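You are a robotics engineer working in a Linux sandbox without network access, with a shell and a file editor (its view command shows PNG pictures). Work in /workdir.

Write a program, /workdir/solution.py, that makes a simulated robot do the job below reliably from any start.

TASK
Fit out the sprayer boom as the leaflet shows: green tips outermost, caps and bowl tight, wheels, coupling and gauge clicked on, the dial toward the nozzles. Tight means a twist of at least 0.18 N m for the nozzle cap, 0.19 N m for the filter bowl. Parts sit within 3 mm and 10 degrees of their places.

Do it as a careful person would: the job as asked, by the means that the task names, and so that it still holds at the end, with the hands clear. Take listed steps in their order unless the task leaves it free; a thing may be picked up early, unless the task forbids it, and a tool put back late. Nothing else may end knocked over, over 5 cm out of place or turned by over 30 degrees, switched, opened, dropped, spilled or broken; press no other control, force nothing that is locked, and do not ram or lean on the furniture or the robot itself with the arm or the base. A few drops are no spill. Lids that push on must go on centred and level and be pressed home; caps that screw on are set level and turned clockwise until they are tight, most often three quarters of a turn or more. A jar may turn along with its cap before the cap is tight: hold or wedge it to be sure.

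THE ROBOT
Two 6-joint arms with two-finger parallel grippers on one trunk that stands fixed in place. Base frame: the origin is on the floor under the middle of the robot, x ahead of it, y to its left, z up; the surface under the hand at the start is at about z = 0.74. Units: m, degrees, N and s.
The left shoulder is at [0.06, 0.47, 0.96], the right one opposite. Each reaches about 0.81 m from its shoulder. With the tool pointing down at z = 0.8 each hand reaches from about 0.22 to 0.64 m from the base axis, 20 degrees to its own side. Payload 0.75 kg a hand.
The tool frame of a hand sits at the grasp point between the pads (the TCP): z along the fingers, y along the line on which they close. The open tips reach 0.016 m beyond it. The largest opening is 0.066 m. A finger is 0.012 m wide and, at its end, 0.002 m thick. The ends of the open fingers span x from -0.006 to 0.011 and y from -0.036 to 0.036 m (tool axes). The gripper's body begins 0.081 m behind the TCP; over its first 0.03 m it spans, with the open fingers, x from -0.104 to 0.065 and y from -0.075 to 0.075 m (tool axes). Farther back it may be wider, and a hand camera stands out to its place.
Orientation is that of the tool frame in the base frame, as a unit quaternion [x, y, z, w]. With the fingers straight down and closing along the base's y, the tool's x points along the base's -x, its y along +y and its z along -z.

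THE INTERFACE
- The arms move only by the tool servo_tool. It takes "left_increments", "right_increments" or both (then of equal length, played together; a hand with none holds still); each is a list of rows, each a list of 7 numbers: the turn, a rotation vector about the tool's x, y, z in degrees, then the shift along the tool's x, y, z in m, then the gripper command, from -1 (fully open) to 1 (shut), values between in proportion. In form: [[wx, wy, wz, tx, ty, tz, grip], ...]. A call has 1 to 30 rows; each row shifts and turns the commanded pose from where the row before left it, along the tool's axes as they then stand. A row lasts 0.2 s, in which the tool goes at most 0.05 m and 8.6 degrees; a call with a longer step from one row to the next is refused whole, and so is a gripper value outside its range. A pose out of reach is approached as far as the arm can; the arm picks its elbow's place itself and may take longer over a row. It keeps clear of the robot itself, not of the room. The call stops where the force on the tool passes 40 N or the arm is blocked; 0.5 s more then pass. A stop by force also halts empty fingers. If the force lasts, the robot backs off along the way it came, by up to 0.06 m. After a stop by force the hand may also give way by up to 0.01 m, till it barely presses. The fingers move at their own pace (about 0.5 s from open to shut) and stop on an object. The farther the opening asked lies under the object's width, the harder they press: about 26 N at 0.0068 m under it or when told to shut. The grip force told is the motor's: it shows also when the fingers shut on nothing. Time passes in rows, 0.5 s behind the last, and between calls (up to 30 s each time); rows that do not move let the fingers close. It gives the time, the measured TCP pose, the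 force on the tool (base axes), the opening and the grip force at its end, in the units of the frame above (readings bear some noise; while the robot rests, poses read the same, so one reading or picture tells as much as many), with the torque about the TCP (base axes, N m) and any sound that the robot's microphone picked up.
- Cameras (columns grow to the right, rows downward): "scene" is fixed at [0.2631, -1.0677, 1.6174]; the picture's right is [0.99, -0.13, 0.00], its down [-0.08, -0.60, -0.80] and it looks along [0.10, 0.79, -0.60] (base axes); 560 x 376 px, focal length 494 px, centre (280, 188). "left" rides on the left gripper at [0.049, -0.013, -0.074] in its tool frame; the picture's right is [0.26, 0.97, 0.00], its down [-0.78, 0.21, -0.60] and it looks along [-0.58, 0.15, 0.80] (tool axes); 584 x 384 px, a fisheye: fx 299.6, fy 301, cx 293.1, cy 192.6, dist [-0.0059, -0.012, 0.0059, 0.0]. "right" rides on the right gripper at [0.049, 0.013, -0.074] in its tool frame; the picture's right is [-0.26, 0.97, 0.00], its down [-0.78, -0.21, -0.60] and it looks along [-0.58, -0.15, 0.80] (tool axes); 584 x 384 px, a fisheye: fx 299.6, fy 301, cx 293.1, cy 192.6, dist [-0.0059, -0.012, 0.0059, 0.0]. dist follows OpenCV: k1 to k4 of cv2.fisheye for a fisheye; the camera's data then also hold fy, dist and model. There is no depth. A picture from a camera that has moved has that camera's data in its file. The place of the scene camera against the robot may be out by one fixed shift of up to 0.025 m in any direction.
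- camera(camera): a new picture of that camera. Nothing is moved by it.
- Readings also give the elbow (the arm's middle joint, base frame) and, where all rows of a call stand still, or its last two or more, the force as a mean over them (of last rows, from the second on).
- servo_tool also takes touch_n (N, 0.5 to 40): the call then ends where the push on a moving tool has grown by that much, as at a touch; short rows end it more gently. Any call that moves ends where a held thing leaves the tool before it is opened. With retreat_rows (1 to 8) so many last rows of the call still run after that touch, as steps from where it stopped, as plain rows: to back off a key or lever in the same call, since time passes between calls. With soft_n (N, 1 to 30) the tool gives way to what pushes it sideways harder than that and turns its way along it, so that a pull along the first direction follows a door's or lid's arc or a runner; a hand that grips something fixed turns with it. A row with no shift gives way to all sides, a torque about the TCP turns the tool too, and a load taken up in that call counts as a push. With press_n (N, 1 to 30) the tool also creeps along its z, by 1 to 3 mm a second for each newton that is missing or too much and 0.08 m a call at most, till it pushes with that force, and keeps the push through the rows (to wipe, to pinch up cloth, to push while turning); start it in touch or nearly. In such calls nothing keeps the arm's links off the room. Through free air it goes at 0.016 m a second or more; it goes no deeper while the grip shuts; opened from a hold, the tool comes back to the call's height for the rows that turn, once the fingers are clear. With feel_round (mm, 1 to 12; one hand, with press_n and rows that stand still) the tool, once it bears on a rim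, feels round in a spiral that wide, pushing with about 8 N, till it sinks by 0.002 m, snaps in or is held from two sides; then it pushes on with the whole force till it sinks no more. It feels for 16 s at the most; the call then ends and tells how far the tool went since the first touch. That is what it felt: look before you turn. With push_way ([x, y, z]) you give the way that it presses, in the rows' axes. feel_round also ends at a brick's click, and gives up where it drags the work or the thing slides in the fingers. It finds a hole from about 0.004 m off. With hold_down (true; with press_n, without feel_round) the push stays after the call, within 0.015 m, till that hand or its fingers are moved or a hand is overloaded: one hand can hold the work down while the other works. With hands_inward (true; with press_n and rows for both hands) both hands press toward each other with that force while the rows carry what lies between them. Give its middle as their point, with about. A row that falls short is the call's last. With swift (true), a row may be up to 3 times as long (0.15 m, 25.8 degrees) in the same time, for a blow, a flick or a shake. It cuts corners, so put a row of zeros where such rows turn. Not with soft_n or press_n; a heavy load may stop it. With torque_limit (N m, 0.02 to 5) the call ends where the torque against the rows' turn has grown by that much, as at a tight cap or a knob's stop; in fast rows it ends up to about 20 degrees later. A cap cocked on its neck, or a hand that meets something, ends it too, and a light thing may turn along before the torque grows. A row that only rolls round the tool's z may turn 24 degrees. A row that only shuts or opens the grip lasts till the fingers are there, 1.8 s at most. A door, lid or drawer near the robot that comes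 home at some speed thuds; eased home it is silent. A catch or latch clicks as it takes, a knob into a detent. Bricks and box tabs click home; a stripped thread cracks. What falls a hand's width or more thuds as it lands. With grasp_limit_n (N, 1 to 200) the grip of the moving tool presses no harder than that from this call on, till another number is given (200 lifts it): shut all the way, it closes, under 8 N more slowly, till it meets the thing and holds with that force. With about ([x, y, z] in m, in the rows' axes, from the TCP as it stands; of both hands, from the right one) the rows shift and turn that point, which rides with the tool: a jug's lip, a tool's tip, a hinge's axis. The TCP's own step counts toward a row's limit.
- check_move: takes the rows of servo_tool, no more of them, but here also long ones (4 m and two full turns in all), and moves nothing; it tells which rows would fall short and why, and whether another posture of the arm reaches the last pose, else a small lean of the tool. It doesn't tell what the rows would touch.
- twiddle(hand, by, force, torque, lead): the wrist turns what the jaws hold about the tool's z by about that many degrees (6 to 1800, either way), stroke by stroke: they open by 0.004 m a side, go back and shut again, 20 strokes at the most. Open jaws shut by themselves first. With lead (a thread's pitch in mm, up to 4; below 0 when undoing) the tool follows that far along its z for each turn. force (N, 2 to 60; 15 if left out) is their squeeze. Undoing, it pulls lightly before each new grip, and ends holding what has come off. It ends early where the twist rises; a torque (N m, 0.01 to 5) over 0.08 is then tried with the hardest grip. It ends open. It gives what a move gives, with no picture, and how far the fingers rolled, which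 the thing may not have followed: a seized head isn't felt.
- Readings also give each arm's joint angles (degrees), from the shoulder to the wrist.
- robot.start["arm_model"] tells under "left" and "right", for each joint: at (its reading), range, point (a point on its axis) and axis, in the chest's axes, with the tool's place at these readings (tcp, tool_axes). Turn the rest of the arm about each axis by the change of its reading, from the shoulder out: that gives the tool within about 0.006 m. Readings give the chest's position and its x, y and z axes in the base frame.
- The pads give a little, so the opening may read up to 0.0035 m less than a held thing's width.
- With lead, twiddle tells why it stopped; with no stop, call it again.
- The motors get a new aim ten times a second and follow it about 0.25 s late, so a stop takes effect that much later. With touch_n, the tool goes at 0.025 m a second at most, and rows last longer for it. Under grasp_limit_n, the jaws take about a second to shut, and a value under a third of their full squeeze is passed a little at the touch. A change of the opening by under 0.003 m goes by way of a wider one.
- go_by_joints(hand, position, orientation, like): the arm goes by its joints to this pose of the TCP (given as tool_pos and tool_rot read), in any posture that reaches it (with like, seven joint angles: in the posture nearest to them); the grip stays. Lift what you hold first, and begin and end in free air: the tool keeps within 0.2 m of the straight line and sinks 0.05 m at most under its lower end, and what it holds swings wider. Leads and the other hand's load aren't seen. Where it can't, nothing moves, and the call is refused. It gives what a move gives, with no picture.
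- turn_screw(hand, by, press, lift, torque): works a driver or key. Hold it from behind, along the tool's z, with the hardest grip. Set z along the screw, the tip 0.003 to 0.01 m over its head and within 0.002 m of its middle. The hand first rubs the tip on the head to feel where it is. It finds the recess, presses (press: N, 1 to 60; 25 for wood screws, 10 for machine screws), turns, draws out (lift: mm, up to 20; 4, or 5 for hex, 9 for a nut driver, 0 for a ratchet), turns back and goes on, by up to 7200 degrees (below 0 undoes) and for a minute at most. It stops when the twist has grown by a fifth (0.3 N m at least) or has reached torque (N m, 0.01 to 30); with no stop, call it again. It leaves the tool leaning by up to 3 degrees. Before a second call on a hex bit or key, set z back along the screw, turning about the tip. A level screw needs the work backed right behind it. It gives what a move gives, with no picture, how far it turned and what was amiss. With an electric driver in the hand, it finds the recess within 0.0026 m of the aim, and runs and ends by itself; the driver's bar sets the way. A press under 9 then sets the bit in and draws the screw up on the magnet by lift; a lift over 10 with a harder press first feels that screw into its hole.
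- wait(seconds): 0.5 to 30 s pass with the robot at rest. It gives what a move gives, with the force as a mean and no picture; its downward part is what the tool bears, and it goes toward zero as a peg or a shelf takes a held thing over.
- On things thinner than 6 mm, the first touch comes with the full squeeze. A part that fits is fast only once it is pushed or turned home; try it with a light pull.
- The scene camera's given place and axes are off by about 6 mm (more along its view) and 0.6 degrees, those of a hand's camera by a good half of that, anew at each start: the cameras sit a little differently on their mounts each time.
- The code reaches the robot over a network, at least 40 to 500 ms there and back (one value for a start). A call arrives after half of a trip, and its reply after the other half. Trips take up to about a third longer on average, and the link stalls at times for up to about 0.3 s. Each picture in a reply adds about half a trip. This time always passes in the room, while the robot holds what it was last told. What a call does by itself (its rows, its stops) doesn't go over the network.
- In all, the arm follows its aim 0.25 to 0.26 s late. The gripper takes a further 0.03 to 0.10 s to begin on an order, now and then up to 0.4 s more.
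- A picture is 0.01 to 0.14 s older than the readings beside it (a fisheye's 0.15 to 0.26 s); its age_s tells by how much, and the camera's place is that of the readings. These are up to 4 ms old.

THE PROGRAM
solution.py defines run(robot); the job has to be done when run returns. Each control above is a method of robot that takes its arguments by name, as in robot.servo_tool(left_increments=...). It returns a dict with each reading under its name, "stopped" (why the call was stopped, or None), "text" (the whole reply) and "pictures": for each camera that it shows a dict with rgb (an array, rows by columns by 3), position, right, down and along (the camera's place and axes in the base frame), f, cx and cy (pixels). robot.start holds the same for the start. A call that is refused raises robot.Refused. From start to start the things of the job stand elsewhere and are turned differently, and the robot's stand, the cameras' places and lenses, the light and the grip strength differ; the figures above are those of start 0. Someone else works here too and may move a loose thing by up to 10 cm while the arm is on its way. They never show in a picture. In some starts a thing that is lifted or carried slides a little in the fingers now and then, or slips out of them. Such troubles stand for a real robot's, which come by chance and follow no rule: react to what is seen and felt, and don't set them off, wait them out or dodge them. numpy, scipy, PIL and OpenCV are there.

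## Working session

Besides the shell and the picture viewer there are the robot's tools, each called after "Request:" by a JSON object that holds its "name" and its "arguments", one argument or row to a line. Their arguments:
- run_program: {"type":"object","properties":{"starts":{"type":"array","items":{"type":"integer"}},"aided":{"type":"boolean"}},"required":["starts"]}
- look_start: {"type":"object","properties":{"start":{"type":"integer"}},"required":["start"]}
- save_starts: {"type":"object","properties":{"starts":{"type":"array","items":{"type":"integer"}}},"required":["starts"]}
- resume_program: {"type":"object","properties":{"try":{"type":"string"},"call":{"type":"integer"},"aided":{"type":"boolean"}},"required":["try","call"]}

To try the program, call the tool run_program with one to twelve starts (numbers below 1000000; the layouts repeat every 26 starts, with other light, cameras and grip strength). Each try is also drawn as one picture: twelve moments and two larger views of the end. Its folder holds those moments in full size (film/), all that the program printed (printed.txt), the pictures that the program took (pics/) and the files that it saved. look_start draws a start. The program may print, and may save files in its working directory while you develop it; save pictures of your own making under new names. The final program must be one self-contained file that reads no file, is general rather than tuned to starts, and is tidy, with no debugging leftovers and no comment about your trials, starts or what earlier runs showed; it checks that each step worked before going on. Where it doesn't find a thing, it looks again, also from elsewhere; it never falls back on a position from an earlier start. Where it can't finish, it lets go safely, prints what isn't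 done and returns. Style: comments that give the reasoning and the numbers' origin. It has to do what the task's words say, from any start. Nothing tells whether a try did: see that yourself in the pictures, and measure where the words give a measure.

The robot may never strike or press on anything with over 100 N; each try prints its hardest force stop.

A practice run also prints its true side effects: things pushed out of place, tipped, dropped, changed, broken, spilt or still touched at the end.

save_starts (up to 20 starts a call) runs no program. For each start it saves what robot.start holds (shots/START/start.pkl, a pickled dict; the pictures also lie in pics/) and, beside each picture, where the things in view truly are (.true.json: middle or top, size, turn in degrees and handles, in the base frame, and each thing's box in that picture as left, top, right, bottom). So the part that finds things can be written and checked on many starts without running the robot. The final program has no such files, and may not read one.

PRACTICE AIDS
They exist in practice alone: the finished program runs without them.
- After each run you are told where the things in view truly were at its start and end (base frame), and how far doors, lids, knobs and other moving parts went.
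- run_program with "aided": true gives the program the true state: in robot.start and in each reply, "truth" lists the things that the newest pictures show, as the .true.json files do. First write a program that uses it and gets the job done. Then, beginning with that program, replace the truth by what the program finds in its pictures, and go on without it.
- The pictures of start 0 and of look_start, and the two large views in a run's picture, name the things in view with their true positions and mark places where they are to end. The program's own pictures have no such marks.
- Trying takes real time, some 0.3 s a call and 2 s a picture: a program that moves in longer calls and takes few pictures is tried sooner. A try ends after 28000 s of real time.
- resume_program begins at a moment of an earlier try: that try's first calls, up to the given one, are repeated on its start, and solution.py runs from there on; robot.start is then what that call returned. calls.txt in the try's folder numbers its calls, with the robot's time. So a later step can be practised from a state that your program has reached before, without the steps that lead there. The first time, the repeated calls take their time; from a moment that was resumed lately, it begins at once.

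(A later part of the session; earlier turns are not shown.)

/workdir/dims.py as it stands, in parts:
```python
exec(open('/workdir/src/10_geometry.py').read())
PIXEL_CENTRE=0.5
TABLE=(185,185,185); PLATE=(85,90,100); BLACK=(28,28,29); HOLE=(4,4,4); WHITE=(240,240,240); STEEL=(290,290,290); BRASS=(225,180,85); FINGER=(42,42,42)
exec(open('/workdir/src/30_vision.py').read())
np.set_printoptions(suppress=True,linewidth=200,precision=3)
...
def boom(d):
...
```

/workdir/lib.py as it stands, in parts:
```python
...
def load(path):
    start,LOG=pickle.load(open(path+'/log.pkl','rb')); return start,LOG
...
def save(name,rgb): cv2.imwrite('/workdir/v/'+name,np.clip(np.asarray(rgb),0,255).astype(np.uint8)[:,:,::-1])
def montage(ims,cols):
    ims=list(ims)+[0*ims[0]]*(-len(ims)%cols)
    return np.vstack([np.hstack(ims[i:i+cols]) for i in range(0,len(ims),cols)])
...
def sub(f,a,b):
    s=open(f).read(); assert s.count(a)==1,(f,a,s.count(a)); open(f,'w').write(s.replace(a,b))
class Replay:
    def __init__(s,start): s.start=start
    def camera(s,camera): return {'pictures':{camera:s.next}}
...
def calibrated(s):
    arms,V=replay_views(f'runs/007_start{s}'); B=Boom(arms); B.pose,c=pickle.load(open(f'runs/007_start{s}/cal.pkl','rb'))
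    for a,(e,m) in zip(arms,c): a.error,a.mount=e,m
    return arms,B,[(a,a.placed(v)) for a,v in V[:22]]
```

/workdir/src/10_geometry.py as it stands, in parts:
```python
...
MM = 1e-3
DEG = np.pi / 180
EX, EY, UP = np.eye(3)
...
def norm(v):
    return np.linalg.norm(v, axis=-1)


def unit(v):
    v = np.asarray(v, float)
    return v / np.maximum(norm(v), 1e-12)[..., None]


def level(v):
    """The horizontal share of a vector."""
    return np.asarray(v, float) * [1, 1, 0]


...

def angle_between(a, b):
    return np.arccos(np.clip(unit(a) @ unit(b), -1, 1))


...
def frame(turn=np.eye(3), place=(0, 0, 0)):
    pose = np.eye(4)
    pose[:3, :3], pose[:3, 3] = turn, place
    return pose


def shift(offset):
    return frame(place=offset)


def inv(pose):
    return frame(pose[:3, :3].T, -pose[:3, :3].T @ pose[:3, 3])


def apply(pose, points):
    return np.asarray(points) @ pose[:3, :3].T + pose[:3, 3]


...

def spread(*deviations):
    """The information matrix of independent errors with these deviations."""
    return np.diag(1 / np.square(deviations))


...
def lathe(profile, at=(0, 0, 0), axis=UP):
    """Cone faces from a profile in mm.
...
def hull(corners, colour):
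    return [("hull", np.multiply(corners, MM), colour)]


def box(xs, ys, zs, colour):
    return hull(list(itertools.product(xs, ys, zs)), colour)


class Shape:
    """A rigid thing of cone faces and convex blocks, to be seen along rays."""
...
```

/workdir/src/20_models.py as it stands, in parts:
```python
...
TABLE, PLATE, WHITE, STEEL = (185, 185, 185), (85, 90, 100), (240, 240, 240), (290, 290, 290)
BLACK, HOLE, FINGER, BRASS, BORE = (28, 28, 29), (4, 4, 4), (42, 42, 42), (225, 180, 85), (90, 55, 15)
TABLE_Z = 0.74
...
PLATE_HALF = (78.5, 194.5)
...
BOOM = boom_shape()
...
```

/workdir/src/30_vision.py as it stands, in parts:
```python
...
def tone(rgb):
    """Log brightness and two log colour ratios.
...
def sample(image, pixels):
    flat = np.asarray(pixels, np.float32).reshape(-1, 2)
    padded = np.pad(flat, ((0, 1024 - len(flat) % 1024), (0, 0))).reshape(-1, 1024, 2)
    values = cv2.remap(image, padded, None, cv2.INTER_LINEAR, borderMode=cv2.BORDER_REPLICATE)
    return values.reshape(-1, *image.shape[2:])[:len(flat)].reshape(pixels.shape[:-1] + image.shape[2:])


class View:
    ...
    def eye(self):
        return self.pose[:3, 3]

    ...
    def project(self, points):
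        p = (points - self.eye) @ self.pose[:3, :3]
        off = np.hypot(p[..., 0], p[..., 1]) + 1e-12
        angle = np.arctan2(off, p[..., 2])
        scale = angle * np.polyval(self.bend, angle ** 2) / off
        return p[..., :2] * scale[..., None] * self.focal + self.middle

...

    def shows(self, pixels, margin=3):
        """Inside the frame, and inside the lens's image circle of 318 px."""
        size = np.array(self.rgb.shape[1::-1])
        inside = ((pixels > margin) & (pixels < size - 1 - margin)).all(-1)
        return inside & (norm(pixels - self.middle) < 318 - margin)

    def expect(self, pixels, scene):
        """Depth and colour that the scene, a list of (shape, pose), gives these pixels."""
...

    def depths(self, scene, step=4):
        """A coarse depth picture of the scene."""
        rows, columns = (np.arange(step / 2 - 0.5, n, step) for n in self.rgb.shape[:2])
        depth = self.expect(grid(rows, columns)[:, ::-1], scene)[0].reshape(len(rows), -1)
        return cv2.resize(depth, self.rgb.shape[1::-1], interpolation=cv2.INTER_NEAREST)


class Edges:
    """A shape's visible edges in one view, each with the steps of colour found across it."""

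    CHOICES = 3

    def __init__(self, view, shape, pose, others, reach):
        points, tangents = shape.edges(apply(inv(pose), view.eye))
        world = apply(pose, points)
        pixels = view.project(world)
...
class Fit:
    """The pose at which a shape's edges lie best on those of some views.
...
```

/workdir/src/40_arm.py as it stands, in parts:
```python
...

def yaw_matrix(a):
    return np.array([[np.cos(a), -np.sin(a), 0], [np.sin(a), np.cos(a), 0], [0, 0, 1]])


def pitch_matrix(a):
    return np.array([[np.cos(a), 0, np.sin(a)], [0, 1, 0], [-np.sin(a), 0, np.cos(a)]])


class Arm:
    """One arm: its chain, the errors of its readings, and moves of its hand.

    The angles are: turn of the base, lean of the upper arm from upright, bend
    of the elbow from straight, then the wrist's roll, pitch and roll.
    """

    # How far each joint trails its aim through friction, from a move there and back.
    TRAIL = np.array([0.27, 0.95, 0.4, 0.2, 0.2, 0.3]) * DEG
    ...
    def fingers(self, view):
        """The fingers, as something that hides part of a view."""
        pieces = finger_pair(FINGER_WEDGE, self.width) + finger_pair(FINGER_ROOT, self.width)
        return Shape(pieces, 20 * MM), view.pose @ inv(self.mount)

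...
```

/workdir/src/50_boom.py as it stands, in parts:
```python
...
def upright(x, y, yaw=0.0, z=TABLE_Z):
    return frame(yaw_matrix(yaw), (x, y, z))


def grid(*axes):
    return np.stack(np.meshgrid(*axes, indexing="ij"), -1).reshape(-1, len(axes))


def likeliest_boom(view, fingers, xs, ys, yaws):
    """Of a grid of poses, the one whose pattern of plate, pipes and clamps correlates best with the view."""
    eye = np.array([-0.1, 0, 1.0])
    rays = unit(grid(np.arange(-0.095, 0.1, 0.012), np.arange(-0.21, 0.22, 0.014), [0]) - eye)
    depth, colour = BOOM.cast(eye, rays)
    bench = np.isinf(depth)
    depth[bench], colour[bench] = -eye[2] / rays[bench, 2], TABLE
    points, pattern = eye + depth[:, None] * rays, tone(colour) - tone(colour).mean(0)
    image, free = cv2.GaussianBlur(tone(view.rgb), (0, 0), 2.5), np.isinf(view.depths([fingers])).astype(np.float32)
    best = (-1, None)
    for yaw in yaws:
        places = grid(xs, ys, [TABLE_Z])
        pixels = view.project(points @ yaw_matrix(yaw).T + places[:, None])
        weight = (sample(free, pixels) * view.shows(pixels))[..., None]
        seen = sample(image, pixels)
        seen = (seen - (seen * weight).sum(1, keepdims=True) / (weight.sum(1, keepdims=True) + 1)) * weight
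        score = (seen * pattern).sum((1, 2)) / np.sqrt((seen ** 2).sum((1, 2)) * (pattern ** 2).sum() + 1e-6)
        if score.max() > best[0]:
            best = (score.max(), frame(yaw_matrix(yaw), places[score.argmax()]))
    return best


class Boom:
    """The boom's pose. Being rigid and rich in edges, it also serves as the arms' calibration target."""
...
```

View /workdir/v/a.png

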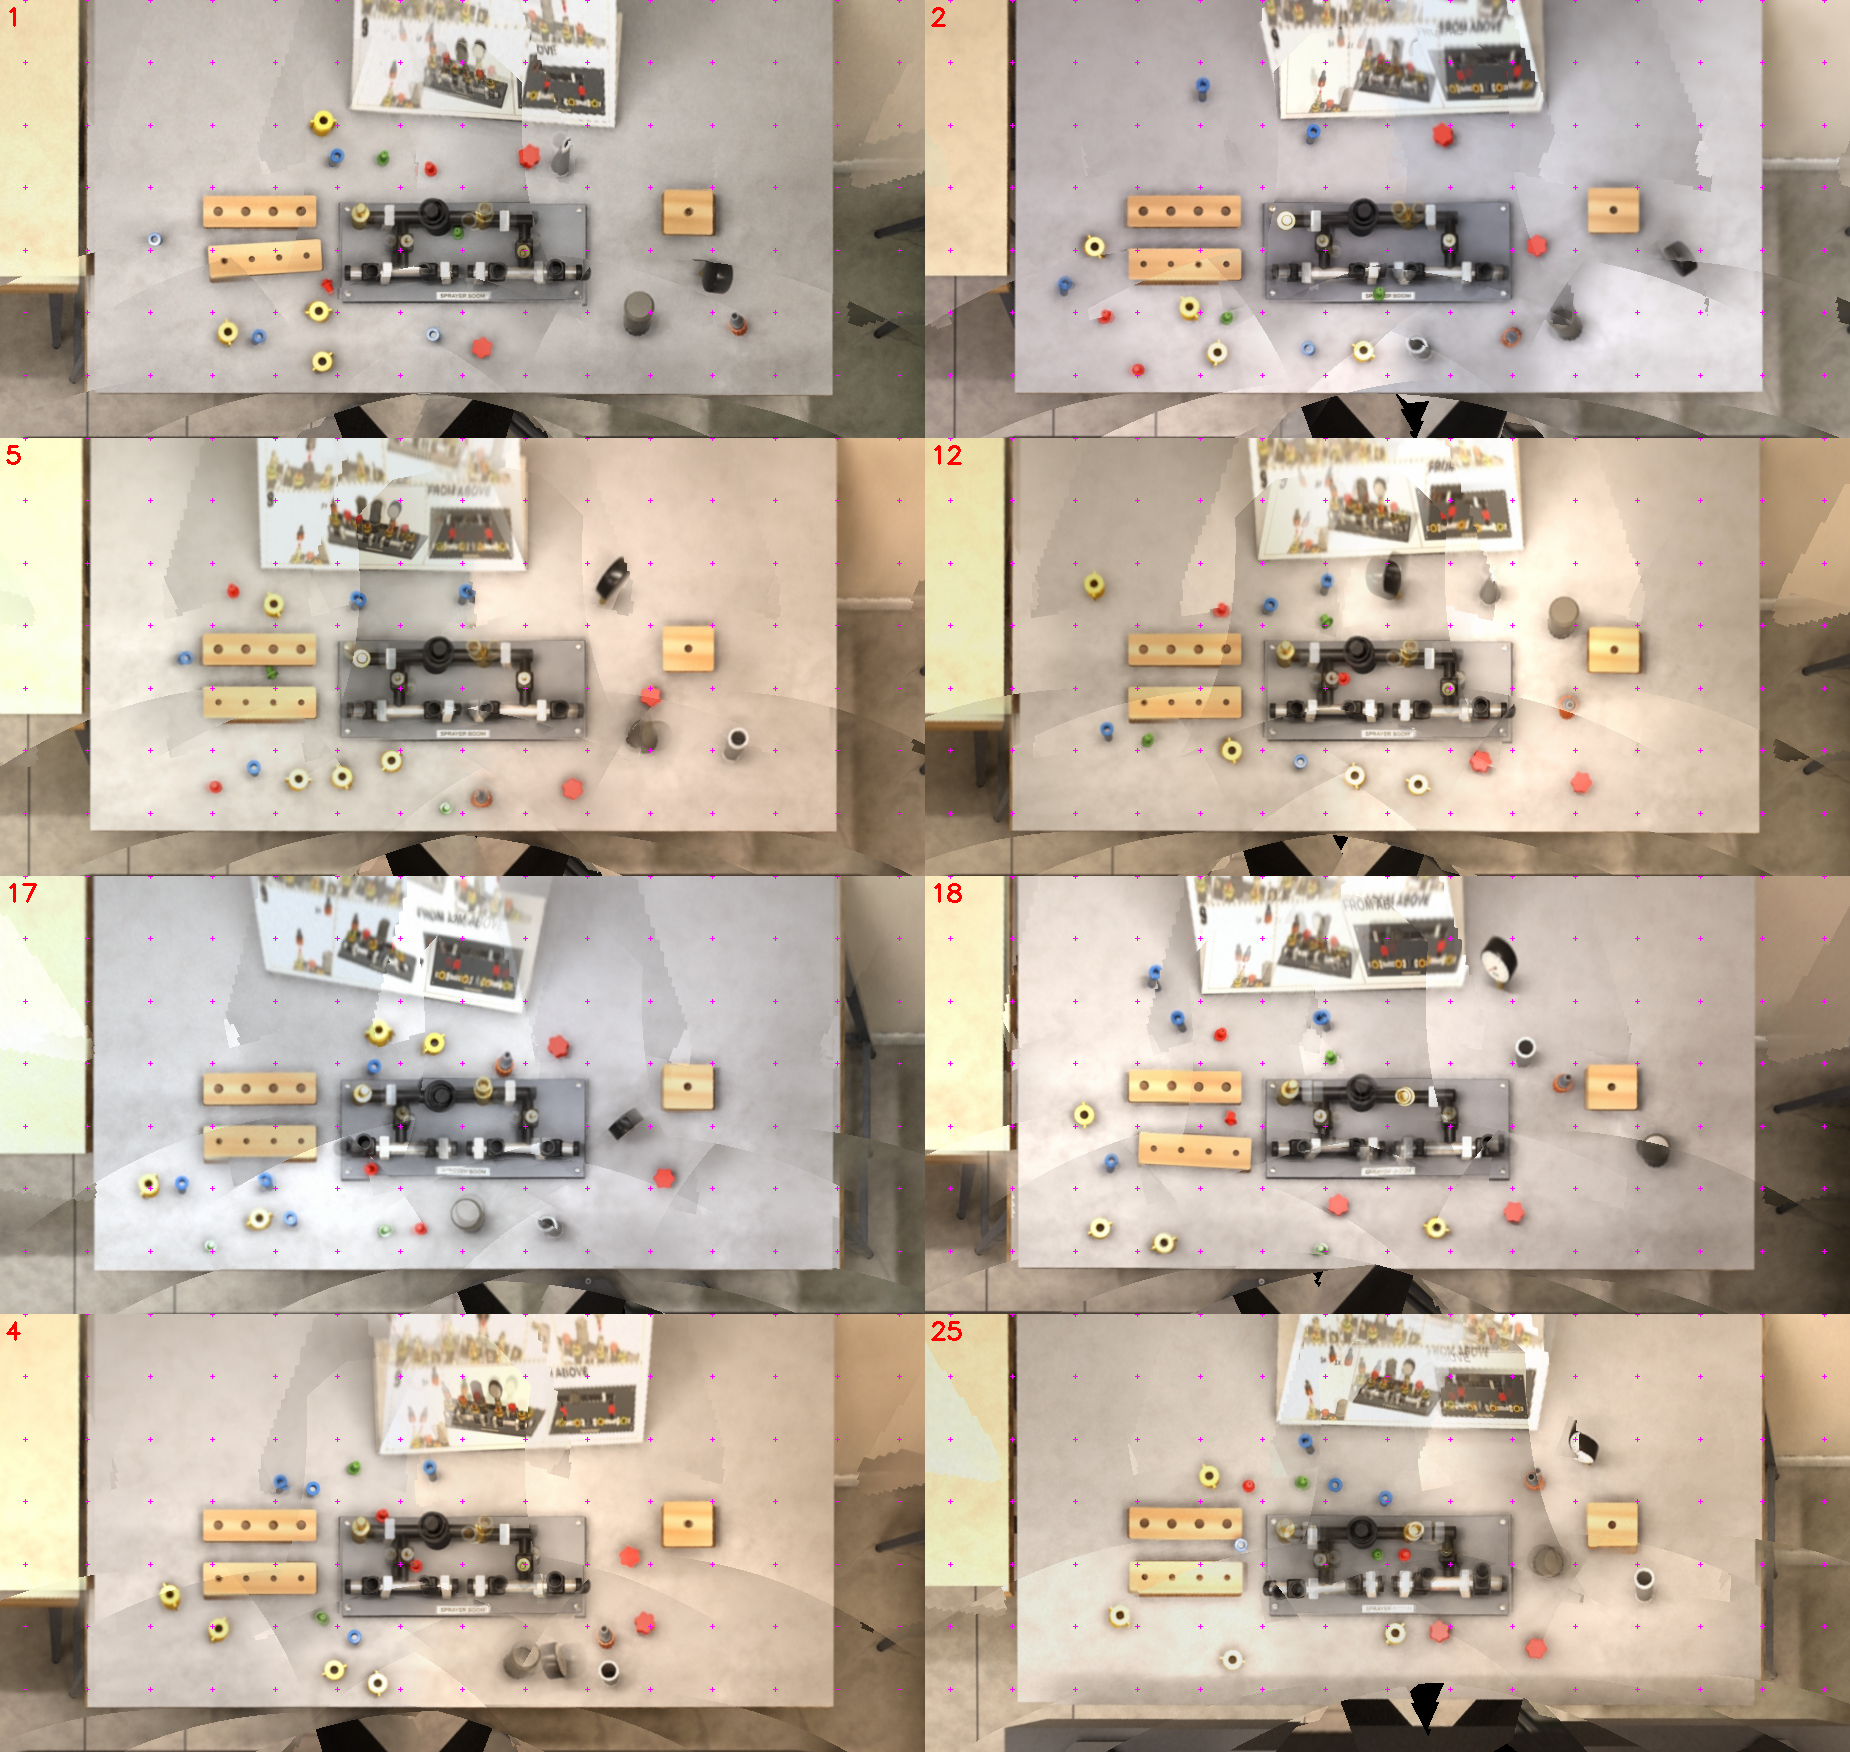

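```bash
cd /workdir
cat > src/25_parts.py <<'E'


BLUE, RED, GREEN, YELLOW, ORANGE = (55, 115, 200), (240, 40, 28), (70, 160, 50), (250, 215, 75), (255, 115, 35)
MESH, SMOKE, GREY, RIM, WOOD = (190, 190, 190), (105, 102, 98), (115, 120, 128), (330, 330, 330), (240, 190, 125)


class Kind:
    """A sort of loose thing. Its frame is under its middle as it stands, z up its axis.

    hue: the range of hues (degrees) that gives it away, or None for a dark thing.
    period: the turn about z after which it looks the same again, 0 if it is round.
    rests: (tilt, spin) in degrees of the other ways in which it can lie.
    pinch: the height at which it is gripped. grips: (spin, width) of each way to grip it.
    """

    def __init__(self, name, pieces, hue, period=0, rests=(), pinch=0, grips=()):
        self.name, self.hue, self.period, self.pinch = name, hue, period * DEG, pinch * MM
        self.shape = Shape(pieces, max(1.5 * MM, Shape(pieces, 2 * MM).radius / 18))
        self.grips = [(spin * DEG, width * MM) for spin, width in grips]
        self.rests = [self.laid(pitch_matrix(tilt * DEG) @ yaw_matrix(spin * DEG)) for tilt, spin in [(0, 0), *rests]]

    def laid(self, turn):
        """So turned, with its middle over the origin and its lowest point at 0."""
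        return frame(turn, -level(turn @ self.shape.centre) - UP * (self.shape.points @ turn[2]).min())

    def yaws(self, rest, step):
        period = self.period if abs(rest[2, 2]) > 0.99 else 2 * np.pi
        return np.linspace(0, period, max(1, round(period / step)), endpoint=False)


def all_round(width):
    return [(spin, width) for spin in range(0, 360, 12)]


def tip_kind(name, colour, hue):
    profile = [colour, (0, 0), (3.8, 0), (3.8, 5), (10, 5), (10, 7.6), (5.9, 7.6), (5.9, 20.5), (4.3, 22.2), (0, 22.2)]
    return Kind(name, lathe(profile), hue, rests=[(107, 0), (39, 0), (180, 0)], pinch=15.5, grips=all_round(11.8))


GREEN_TIP, RED_TIP = tip_kind("green tip", GREEN, (75, 160)), tip_kind("red tip", RED, (-15, 13))
STRAINER = Kind(
    "strainer",
    lathe([BLUE, (0, 0), (7, 0), (7, 3), (6.7, 3), MESH, (6.7, 19.5), BLUE, (6.9, 19.5), (6.9, 26.3), (10.5, 26.3),
           (10.5, 28), (9.9, 28.6), (4.9, 28.6), (20, 45, 90), (4.9, 20), (0, 20)]),
    (195, 235), rests=[(83, 0), (180, 0)], pinch=27.4, grips=all_round(21))
CAP = Kind(
    "cap",
    lathe([(90, 65, 15), (0, 16), (12, 16), (12, 0), YELLOW, (15.5, 0), (15.5, 17.7), (14.5, 18.7), (6.5, 18.7),
           (6.5, 18), (50, 30, 10), (0, 18)])
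    + box((15, 20.7), (-1.9, 1.9), (1.8, 17.3), YELLOW) + box((-20.7, -15), (-1.9, 1.9), (1.8, 17.3), YELLOW),
    (39, 68), period=180, rests=[(180, 0), (90, 45), (90, -45)], pinch=11,
    grips=[(side + spin, 31) for side in (0, 180) for spin in range(-42, 43, 14)])     # clear of the wings
SCREEN = Kind(
    "filter screen",
    lathe([BLACK, (0, 0), (10.9, 0), WHITE, (12.5, 0), (12.5, 4), (14.5, 4), (14.5, 6), (13.5, 6), MESH, (13.5, 48),
           RIM, (14.5, 48), (14.5, 52), (10.9, 52), BLACK, (0, 52)]),
    None, rests=[(90, 0)], pinch=44, grips=all_round(27))
BOWL = Kind(
    "filter bowl",
    lathe([BLACK, (0, 20), (18, 20), (18, 0), SMOKE, (22.3, 0), (22.3, 12), (21.6, 12.5), (21.6, 57), (18, 61), (0, 61)]),
    None, rests=[(90, 0), (180, 0)], pinch=47, grips=all_round(43))
WHEEL = Kind(
    "valve wheel",
    lathe([(70, 10, 8), (0, 0), (4, 0), RED, (7.5, 0), (7.5, 11.7)])
    + [piece for lobe in (0, 60, 120) for piece in hull(
        np.array([(i * x, j * y, z) for i in (1, -1) for j in (1, -1) for z in (11.7, 20.6)
                  for x, y in ((16, 1.3), (11.35, 6.55))]) @ yaw_matrix(lobe * DEG), RED)],
    (-15, 13), period=60, rests=[(180, 0), (59, 30), (90, 30)], pinch=16.5,
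    grips=[(spin, 27.5) for spin in range(0, 360, 60)])     # each finger between two lobes
GAUGE = Kind(       # the dial faces its -x
    "gauge",
    lathe([BRASS, (0, 0), (5.7, 0), (5.7, 28)])
    + lathe([BLACK, (0, -11.1), (23.5, -11.1), (25, -9.6), (25, 9.6), (23.5, 11.1), (22.4, 11.1), RIM, (0, 11.1)],
            (0, 0, 51.3), -EX),
    None, period=360, rests=[(90, 0), (90, 180)], pinch=53, grips=[(0, 50), (180, 50), (90, 22), (270, 22)])
COUPLING = Kind(
    "coupling",
    lathe([BLACK, (0, 0), (7.3, 0), ORANGE, (13.3, 0), (13.3, 20), (10.7, 20), GREY, (10.7, 26), (7.3, 26), (7.3, 36),
           (5.2, 46), (0, 46)]),
    (12, 31), rests=[(90, 0), (106, 0)], pinch=15, grips=all_round(26.6))
RACK = Kind("rack", box((-25, 25), (-90, 90), (0, 16), WOOD), (22, 48), period=180)
BLOCK = Kind("block", box((-32, 32), (-38, 38), (0, 26), WOOD), (22, 48), period=180)
E
cat > src/60_bench.py <<'E'


# ---------------------------------------------------------------- finding the loose things

def looks(rgb):
    """Colours as points whose distance tells how unlike they look; 1 and more is wholly unlike.

    A strong colour keeps its hue through shade and gloss, a grey has only its brightness.
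    """
    t = tone(rgb) - tone(TABLE)
    strength = norm(t[..., 1:])[..., None]
    return np.concatenate([0.8 * t[..., :1] / (1 + 4 * strength ** 2), t[..., 1:] / np.hypot(strength, 0.6)], -1)


def unlike(a, b):
    return np.minimum(norm(a - b), 1)


class Glance:
    """A view, set against what it should show: the bare bench and a scene of known things."""

    DISC = np.array([p for p in grid(*[np.linspace(-1, 1, 21)] * 2) if norm(p) < 1])

    def __init__(self, view, scene):
        self.view, self.scene = view, scene
        self.depth, colour = view.render(scene)
        self.looks = looks(view.rgb)
        self.strange = unlike(self.looks, looks(colour))
        hue, self.saturation, self.value = cv2.split(cv2.cvtColor(view.rgb, cv2.COLOR_RGB2HSV))
        self.hue = (hue + 60) % 360 - 60
        self.near_known = cv2.dilate(np.isfinite(self.depth).astype(np.uint8), np.ones((11, 11))) > 0

    def blobs(self, hue):
        """Middle and area in pixels of each patch of a hue, or of dark, that the scene does not explain."""
        if hue is None:
            mask = (self.value < 0.58 * TABLE[0]) & (self.saturation < 0.4) & ~self.near_known
        else:
            mask = ((self.hue > hue[0]) & (self.hue < hue[1]) & (self.saturation > 0.22) & (self.value > 40)
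                    & (self.strange > 0.4))
        mask = cv2.morphologyEx(mask.astype(np.uint8), cv2.MORPH_OPEN, np.ones((2, 2)))
        _, _, stats, middles = cv2.connectedComponentsWithStats(mask)
        return [(middle, area) for middle, area in zip(middles[1:], stats[1:, cv2.CC_STAT_AREA]) if area > 25]

    def match(self, shape, pose, wander=0):
        """How well a thing would explain the picture, if shifted over the bench by up to some steps.

        Gives the area explained, that as a share of what it could explain, the share of it in sight, and the pose.
        """
        view, centre = self.view, apply(pose, shape.centre)
        middle, size = view.project(centre), 1.1 * view.focal[0] * shape.radius / norm(centre - view.eye)
        pixels = middle + size * self.DISC
        depth, colour = view.expect(pixels, [(shape, pose)])
        inside = np.isfinite(depth)
        steps = 0.12 * size * grid(*[np.arange(-wander, wander + 1)] * 2)
        pixels, own = pixels[inside] + steps[:, None], looks(colour[inside])
        in_sight = (sample(np.minimum(self.depth, 9), pixels) > depth[inside]) & view.shows(pixels)
        gain = ((sample(self.strange, pixels) - unlike(sample(self.looks, pixels), own)) * in_sight).sum(1)
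        best = gain.argmax()
        moved = shift(view.on_level(middle + steps[best], centre[2]) - centre) @ pose
        return (gain[best] * (0.11 * shape.radius) ** 2, gain[best] / (unlike(own, 0) @ in_sight[best] + 1),
                in_sight[best].sum() / max(1, inside.sum()), moved)


class Thing:
    """A loose thing, where it was last seen."""

    def __init__(self, kind, pose):
        self.kind, self.pose, self.glances, self.credit = kind, pose, [], 0.0

    @property
    def centre(self):
        return apply(self.pose, self.kind.shape.centre)

    @property
    def solid(self):
        return self.kind.shape, self.pose

    @property
    def sure(self):
        """Seen from two directions: a drawing on the leaflet seems to shift over the bench between them."""
        ways = unit([glance.view.eye - self.centre for glance in self.glances])
        return self.credit > 0 and (ways @ ways.T).min() < np.cos(12 * DEG)


class Bench:
    """What lies about on the bench."""

    KINDS = RACK, BLOCK, STRAINER, GREEN_TIP, RED_TIP, CAP, SCREEN, BOWL, WHEEL, GAUGE, COUPLING
    XS, YS = (-0.23, 0.32), (-0.6, 0.6)     # its top round the boom, as far back as a hand gets

    def __init__(self, boom):
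        self.boom, self.things, self.fitted = boom, [], []

    def holds(self, points, margin=0.0):
        x, y, _ = apply(inv(self.boom.pose), points).T
        return (x > self.XS[0] + margin) & (x < self.XS[1] - margin) & (y > self.YS[0] + margin) & (y < self.YS[1] - margin)

    def ground(self, point):
        """The height of what a thing at this point stands on."""
        on_plate = (abs(apply(inv(self.boom.pose), point)[:2]) < np.multiply(PLATE_HALF, MM)).all()
        return TABLE_Z + 10 * MM * on_plate

    def scene(self, *without):
        return [(BOOM, self.boom.pose)] + [t.solid for t in self.things + self.fitted if t not in without]

    def balance(self, view, fingers):
        """Scales the view's colours so that the bench is TABLE."""
        pixels = grid(np.arange(6, 584, 12.0), np.arange(6, 384, 12.0))
        pixels = pixels[view.shows(pixels) & self.holds(view.on_level(pixels, TABLE_Z))]
        bare = np.isinf(view.expect(pixels, [fingers, *self.scene()])[0])
        if bare.sum() > 10:
            view.rgb = view.rgb * np.float32(TABLE / np.median(sample(view.rgb, pixels[bare]), 0))

    def weigh(self, kind, pose, glances, reaches=(5, 3)):
        """Fits a resting thing to some glances; gives the fit and how well the last glance bears it out."""
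        tilt = 0.5 * DEG if abs(pose[2, 2]) > 0.99 else 5 * DEG
        belief = spread(tilt, tilt, 20 * DEG, 10 * MM, 10 * MM, 1 * MM)
        fit = Fit([(g.view, g.scene) for g in glances], kind.shape, pose, belief, reaches)
        fit.area, fit.likeness, fit.in_sight, _ = glances[-1].match(kind.shape, fit.pose)
        fit.merit = fit.share + fit.likeness - 0.75
        return fit

    def identify(self, glance, pixel, kinds):
        """The kind and fit that best explain the picture round a pixel."""
        ground = self.ground(glance.view.on_level(pixel, TABLE_Z + 20 * MM))
        guesses = []
        for kind in kinds:
            for rest in kind.rests:
                place = glance.view.on_level(pixel, ground + apply(rest, kind.shape.centre)[2])
                area, likeness, _, pose = max(
                    (glance.match(kind.shape, upright(*place[:2], yaw, ground) @ rest, 3)
                     for yaw in kind.yaws(rest, 22 * DEG)), key=lambda match: match[0])
                if likeness > 0.15:
                    guesses.append((area, kind, pose))
        guesses.sort(key=lambda guess: -guess[0])
        fits = [(kind, self.weigh(kind, pose, [glance])) for _, kind, pose in guesses[:4]]
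        return max(fits, key=lambda f: f[1].area * f[1].share * (1.2 if f[1].pose[2, 2] > 0.99 else 1), default=(None, None))
E
python3 - <<'E'
exec(open('lib.py').read().split('def sub')[1].split('class Replay')[0].join(['def sub','']))
s=open('src/40_arm.py').read(); i=s.index('def yaw_matrix'); j=s.index('class Arm'); ym=s[i:j]; open('src/40_arm.py','w').write(s[:i]+s[j:])
sub('src/10_geometry.py','def angle_between',ym+'def angle_between')
g='''def grid(*axes):
    return np.stack(np.meshgrid(*axes, indexing="ij"), -1).reshape(-1, len(axes))


'''
sub('src/50_boom.py',g,''); sub('src/10_geometry.py','def spread',g+'def spread')
s=open('src/30_vision.py').read(); i=s.index('    def depths'); j=s.index('class Edges')
open('src/30_vision.py','w').write(s[:i]+'''    def render(self, scene, step=4):
        """Coarse pictures of the scene's depth and colour."""
        rows, columns = (np.arange(step / 2 - 0.5, n, step) for n in self.rgb.shape[:2])
        return [cv2.resize(np.float32(values).reshape(len(rows), len(columns), -1), self.rgb.shape[1::-1],
                           interpolation=cv2.INTER_NEAREST) for values in self.expect(grid(rows, columns)[:, ::-1], scene)]


'''+s[j:])
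sub('src/30_vision.py','''    def shows(''','''    def on_level(self, pixels, z):
        """Where the pixels' rays come down to a height."""
        rays = self.rays(pixels)
        return self.eye + rays * (z - self.eye[2]) / np.minimum(rays[..., 2:], -1e-3)

    def shows(''')
sub('src/50_boom.py','view.depths([fingers])','view.render([fingers])[0]')
E
cat >> lib.py <<'E'
def truth(s):
    T={}
    for f in glob.glob(f'/workdir/shots/{s%26}/pics/*.true.json'):
        for t in json.load(open(f))['things']: T[t['name'],tuple(t['centre'])]=t
    return list(T.values())
E
cat > b7.py <<'E'
from lib import *
R=[]
for s in map(int,sys.argv[2:]):
    arms,B,V=calibrated(s); be=Bench(B); T=truth(s); t0=time.time()
    for vi,(a,v) in enumerate(V):
        if vi%2: continue
        fg=a.fingers(v); be.balance(v,fg); g=Glance(v,[fg,*be.scene()])
        for hue in dict.fromkeys(k.hue for k in be.KINDS):
            for px,area in g.blobs(hue):
                p=v.on_level(px,.755)
                if not be.holds(p) or norm(p-v.eye)>.6: continue
                k,f=be.identify(g,px,[k for k in be.KINDS if k.hue==hue])
                if k is None: continue
                c=apply(f.pose,k.shape.centre); t=min(T,key=lambda t:norm(t['centre']-c))
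                sz=int(300*2.6*k.shape.radius/norm(c-v.eye))
                R.append(dict(s=s,vi=vi,k=k.name,tilt=np.arccos(f.pose[2,2].clip(-1,1))/DEG,share=f.share,like=f.likeness,sight=f.in_sight,true=t['name'],tt=t.get('tilt'),d=norm(t['centre']-c)/MM,c=c,dist=norm(c-v.eye),area=area*(norm(c-v.eye)/.3)**2,im=cv2.resize(cv2.getRectSubPix(v.rgb,(sz,sz),tuple(v.project(c))),(64,64))[::-1,::-1]))
    print(s,time.time()-t0)
pickle.dump(R,open(sys.argv[1],'wb'))
E
export OMP_NUM_THREADS=1; (python3 b7.py r1.pkl 1 2 5 12 > o1.txt 2>&1 & python3 b7.py r2.pkl 17 18 4 25 > o2.txt 2>&1; wait; cat o1.txt o2.txt)
cat > b8.py <<'E'
from lib import *
R=pickle.load(open('r1.pkl','rb'))+pickle.load(open('r2.pkl','rb')); rows=[]
for k in Bench.KINDS:
    L=sorted([r for r in R if r['k']==k.name and r['sight']>.5],key=lambda r:r['share']+r['like']); print(k.name,len(L))
    L=[r for r in L if r['share']+r['like']>.55]
    for i in np.linspace(0,len(L)-1,26).astype(int):
        r=L[i]; im=np.zeros((90,70,3),np.uint8); im[:64,:64]=r['im'].clip(0,255)
        cv2.putText(im,'%d %d'%(r['share']*100,r['like']*100),(0,75),0,.4,(255,255,255)); cv2.putText(im,'t%d d%d'%(r['tilt'],min(r['d'],99)),(0,87),0,.36,(255,255,0)); rows.append(im)
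save('a.png',montage(rows,26))
E
python3 b8.py
```

```text
1 58.9888961315155
2 52.498918294906616
5 49.81248617172241
12 64.94171643257141
17 45.33748984336853
18 57.89474415779114
4 62.96798324584961
25 63.79307413101196
rack 83
block 51
strainer 115
green tip 61
red tip 123
cap 347
filter screen 216
filter bowl 89
valve wheel 75
gauge 18
coupling 138
```

View /workdir/v/a.png

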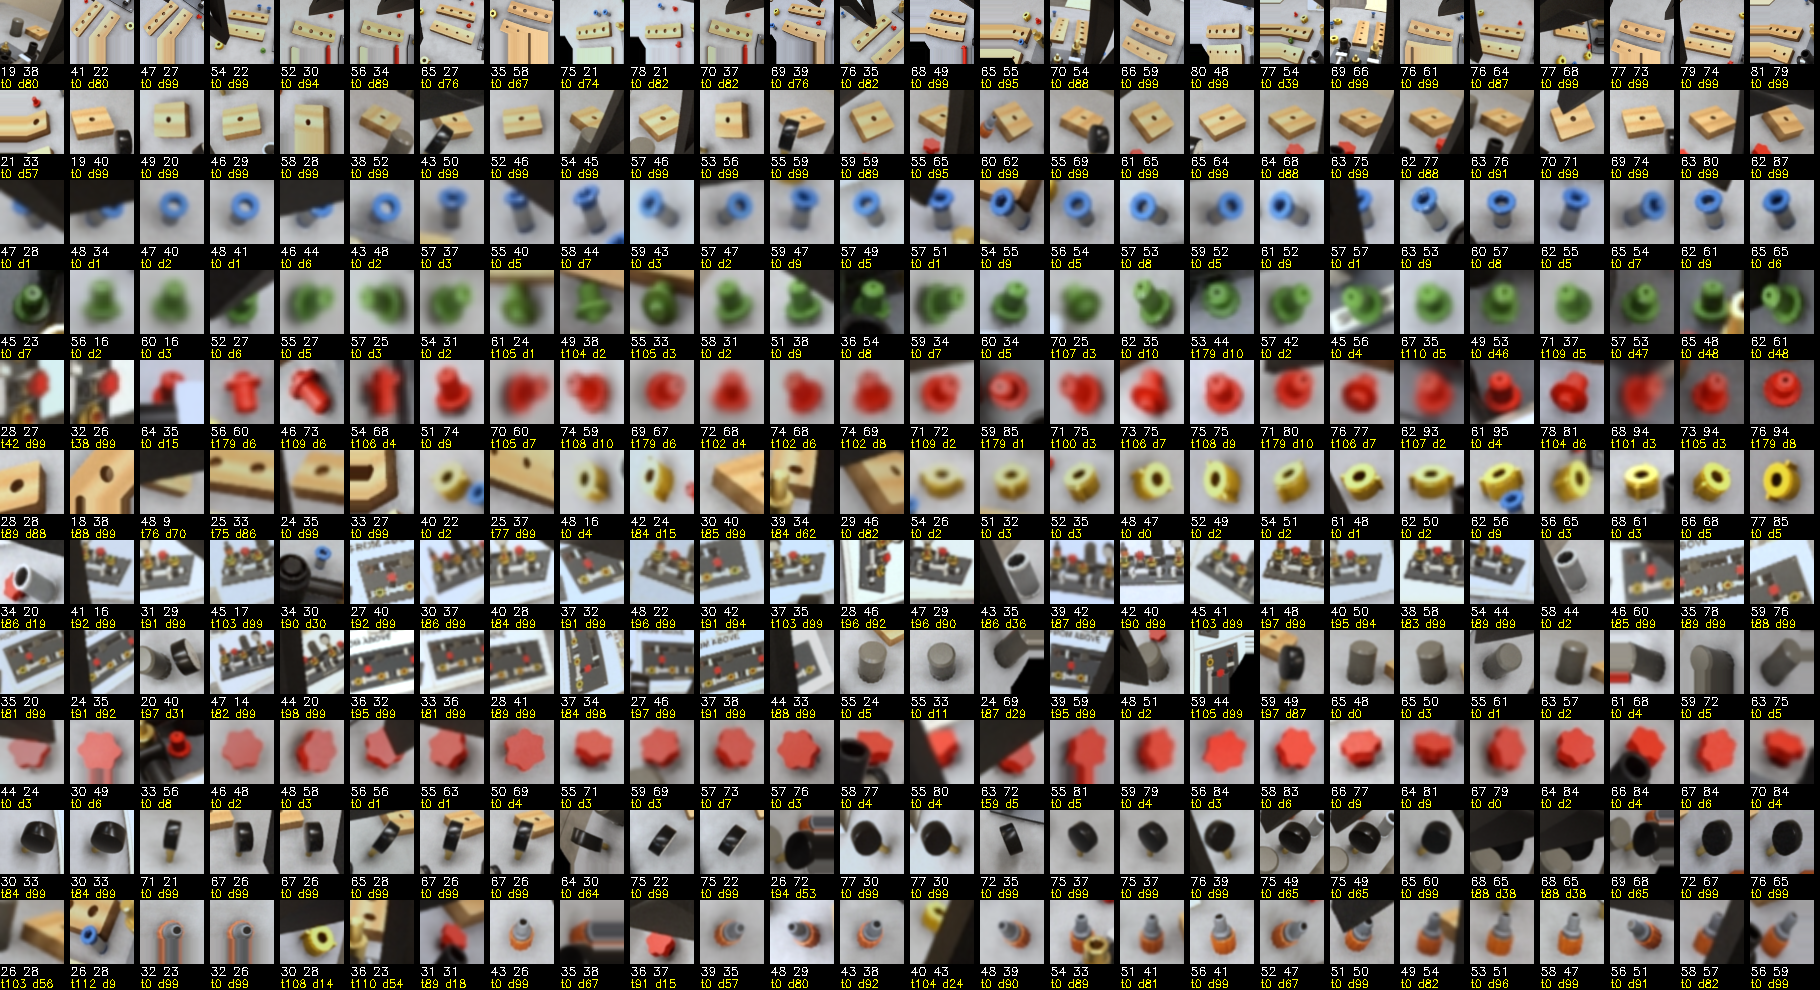

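```bash
cd /workdir; cat > b9.py <<'E'
from lib import *
from scipy.optimize import minimize
ims=[]
for s,y0,yaw0 in((5,.11,0),(17,.11,-9)):
    arms,B,V=calibrated(s); M=[cv2.erode(np.isinf(v.render([a.fingers(v)])[0]).astype(np.float32),np.ones((13,13))) for a,v in V]
    def T(x): return B.pose@frame(yaw_matrix(x[1]*DEG)@pitch_matrix(x[2]*DEG),[x[0]/100,y0,0])
    def rect(x,P,G):
        W=apply(T(x),P); px=[v.project(W) for a,v in V]
        return np.array([sample(g,p) for g,p in zip(G,px)]),np.array([sample(m,p)*v.shows(p) for m,p,(a,v) in zip(M,px,V)])
    P=grid([0],np.arange(-.19,.19,.005),np.arange(.02,.25,.005)); x=[19,yaw0,20]
    for bl in(6,3,1.5):
        G=[cv2.GaussianBlur(g,(0,0),bl)-cv2.GaussianBlur(g*m,(0,0),4*bl)/(cv2.GaussianBlur(m,(0,0),4*bl)+1e-6) for (a,v),m in zip(V,M) for g in [tone(v.rgb)[...,0]]]
        def c(x):
            I,w=rect(x,P,G); m=(I*w).sum(0)/(w.sum(0)+1e-6); return ((I-m)**2*w).sum()/((I**2*w).sum())
        x=minimize(c,x,method='Nelder-Mead',options=dict(initial_simplex=x+np.r_[np.zeros((1,3)),np.diag([1,3,5])],maxfev=150)).x
    print(x)
    ys,zs=np.arange(.27,-.27,-.0006),np.arange(.36,-.03,-.0006); I,w=rect(x,grid([0],zs,ys)[:,[0,2,1]],[v.rgb for a,v in V])
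    w=w*np.array([norm(v.eye-T(x)[:3,3])**-8 for a,v in V])[:,None]
    im=((I*w[...,None]).sum(0)/(w.sum(0)[:,None]+1e-9)).reshape(len(zs),len(ys),3).astype(np.uint8)
    for g in np.arange(-.25,.26,.05):
        for h in np.arange(0,.36,.05): cv2.drawMarker(im,(int((.27-g)/.0006),int((.36-h)/.0006)),(255,0,255),0,7)
    ims.append(im)
save('a.png',montage(ims,2))
E
export OMP_NUM_THREADS=1; time python3 b9.py
```

```text
[19.41 -0.51 30.02]
[22.01 -9.81 29.97]
real	0m23.623s
user	0m21.214s
sys	0m1.661s
```

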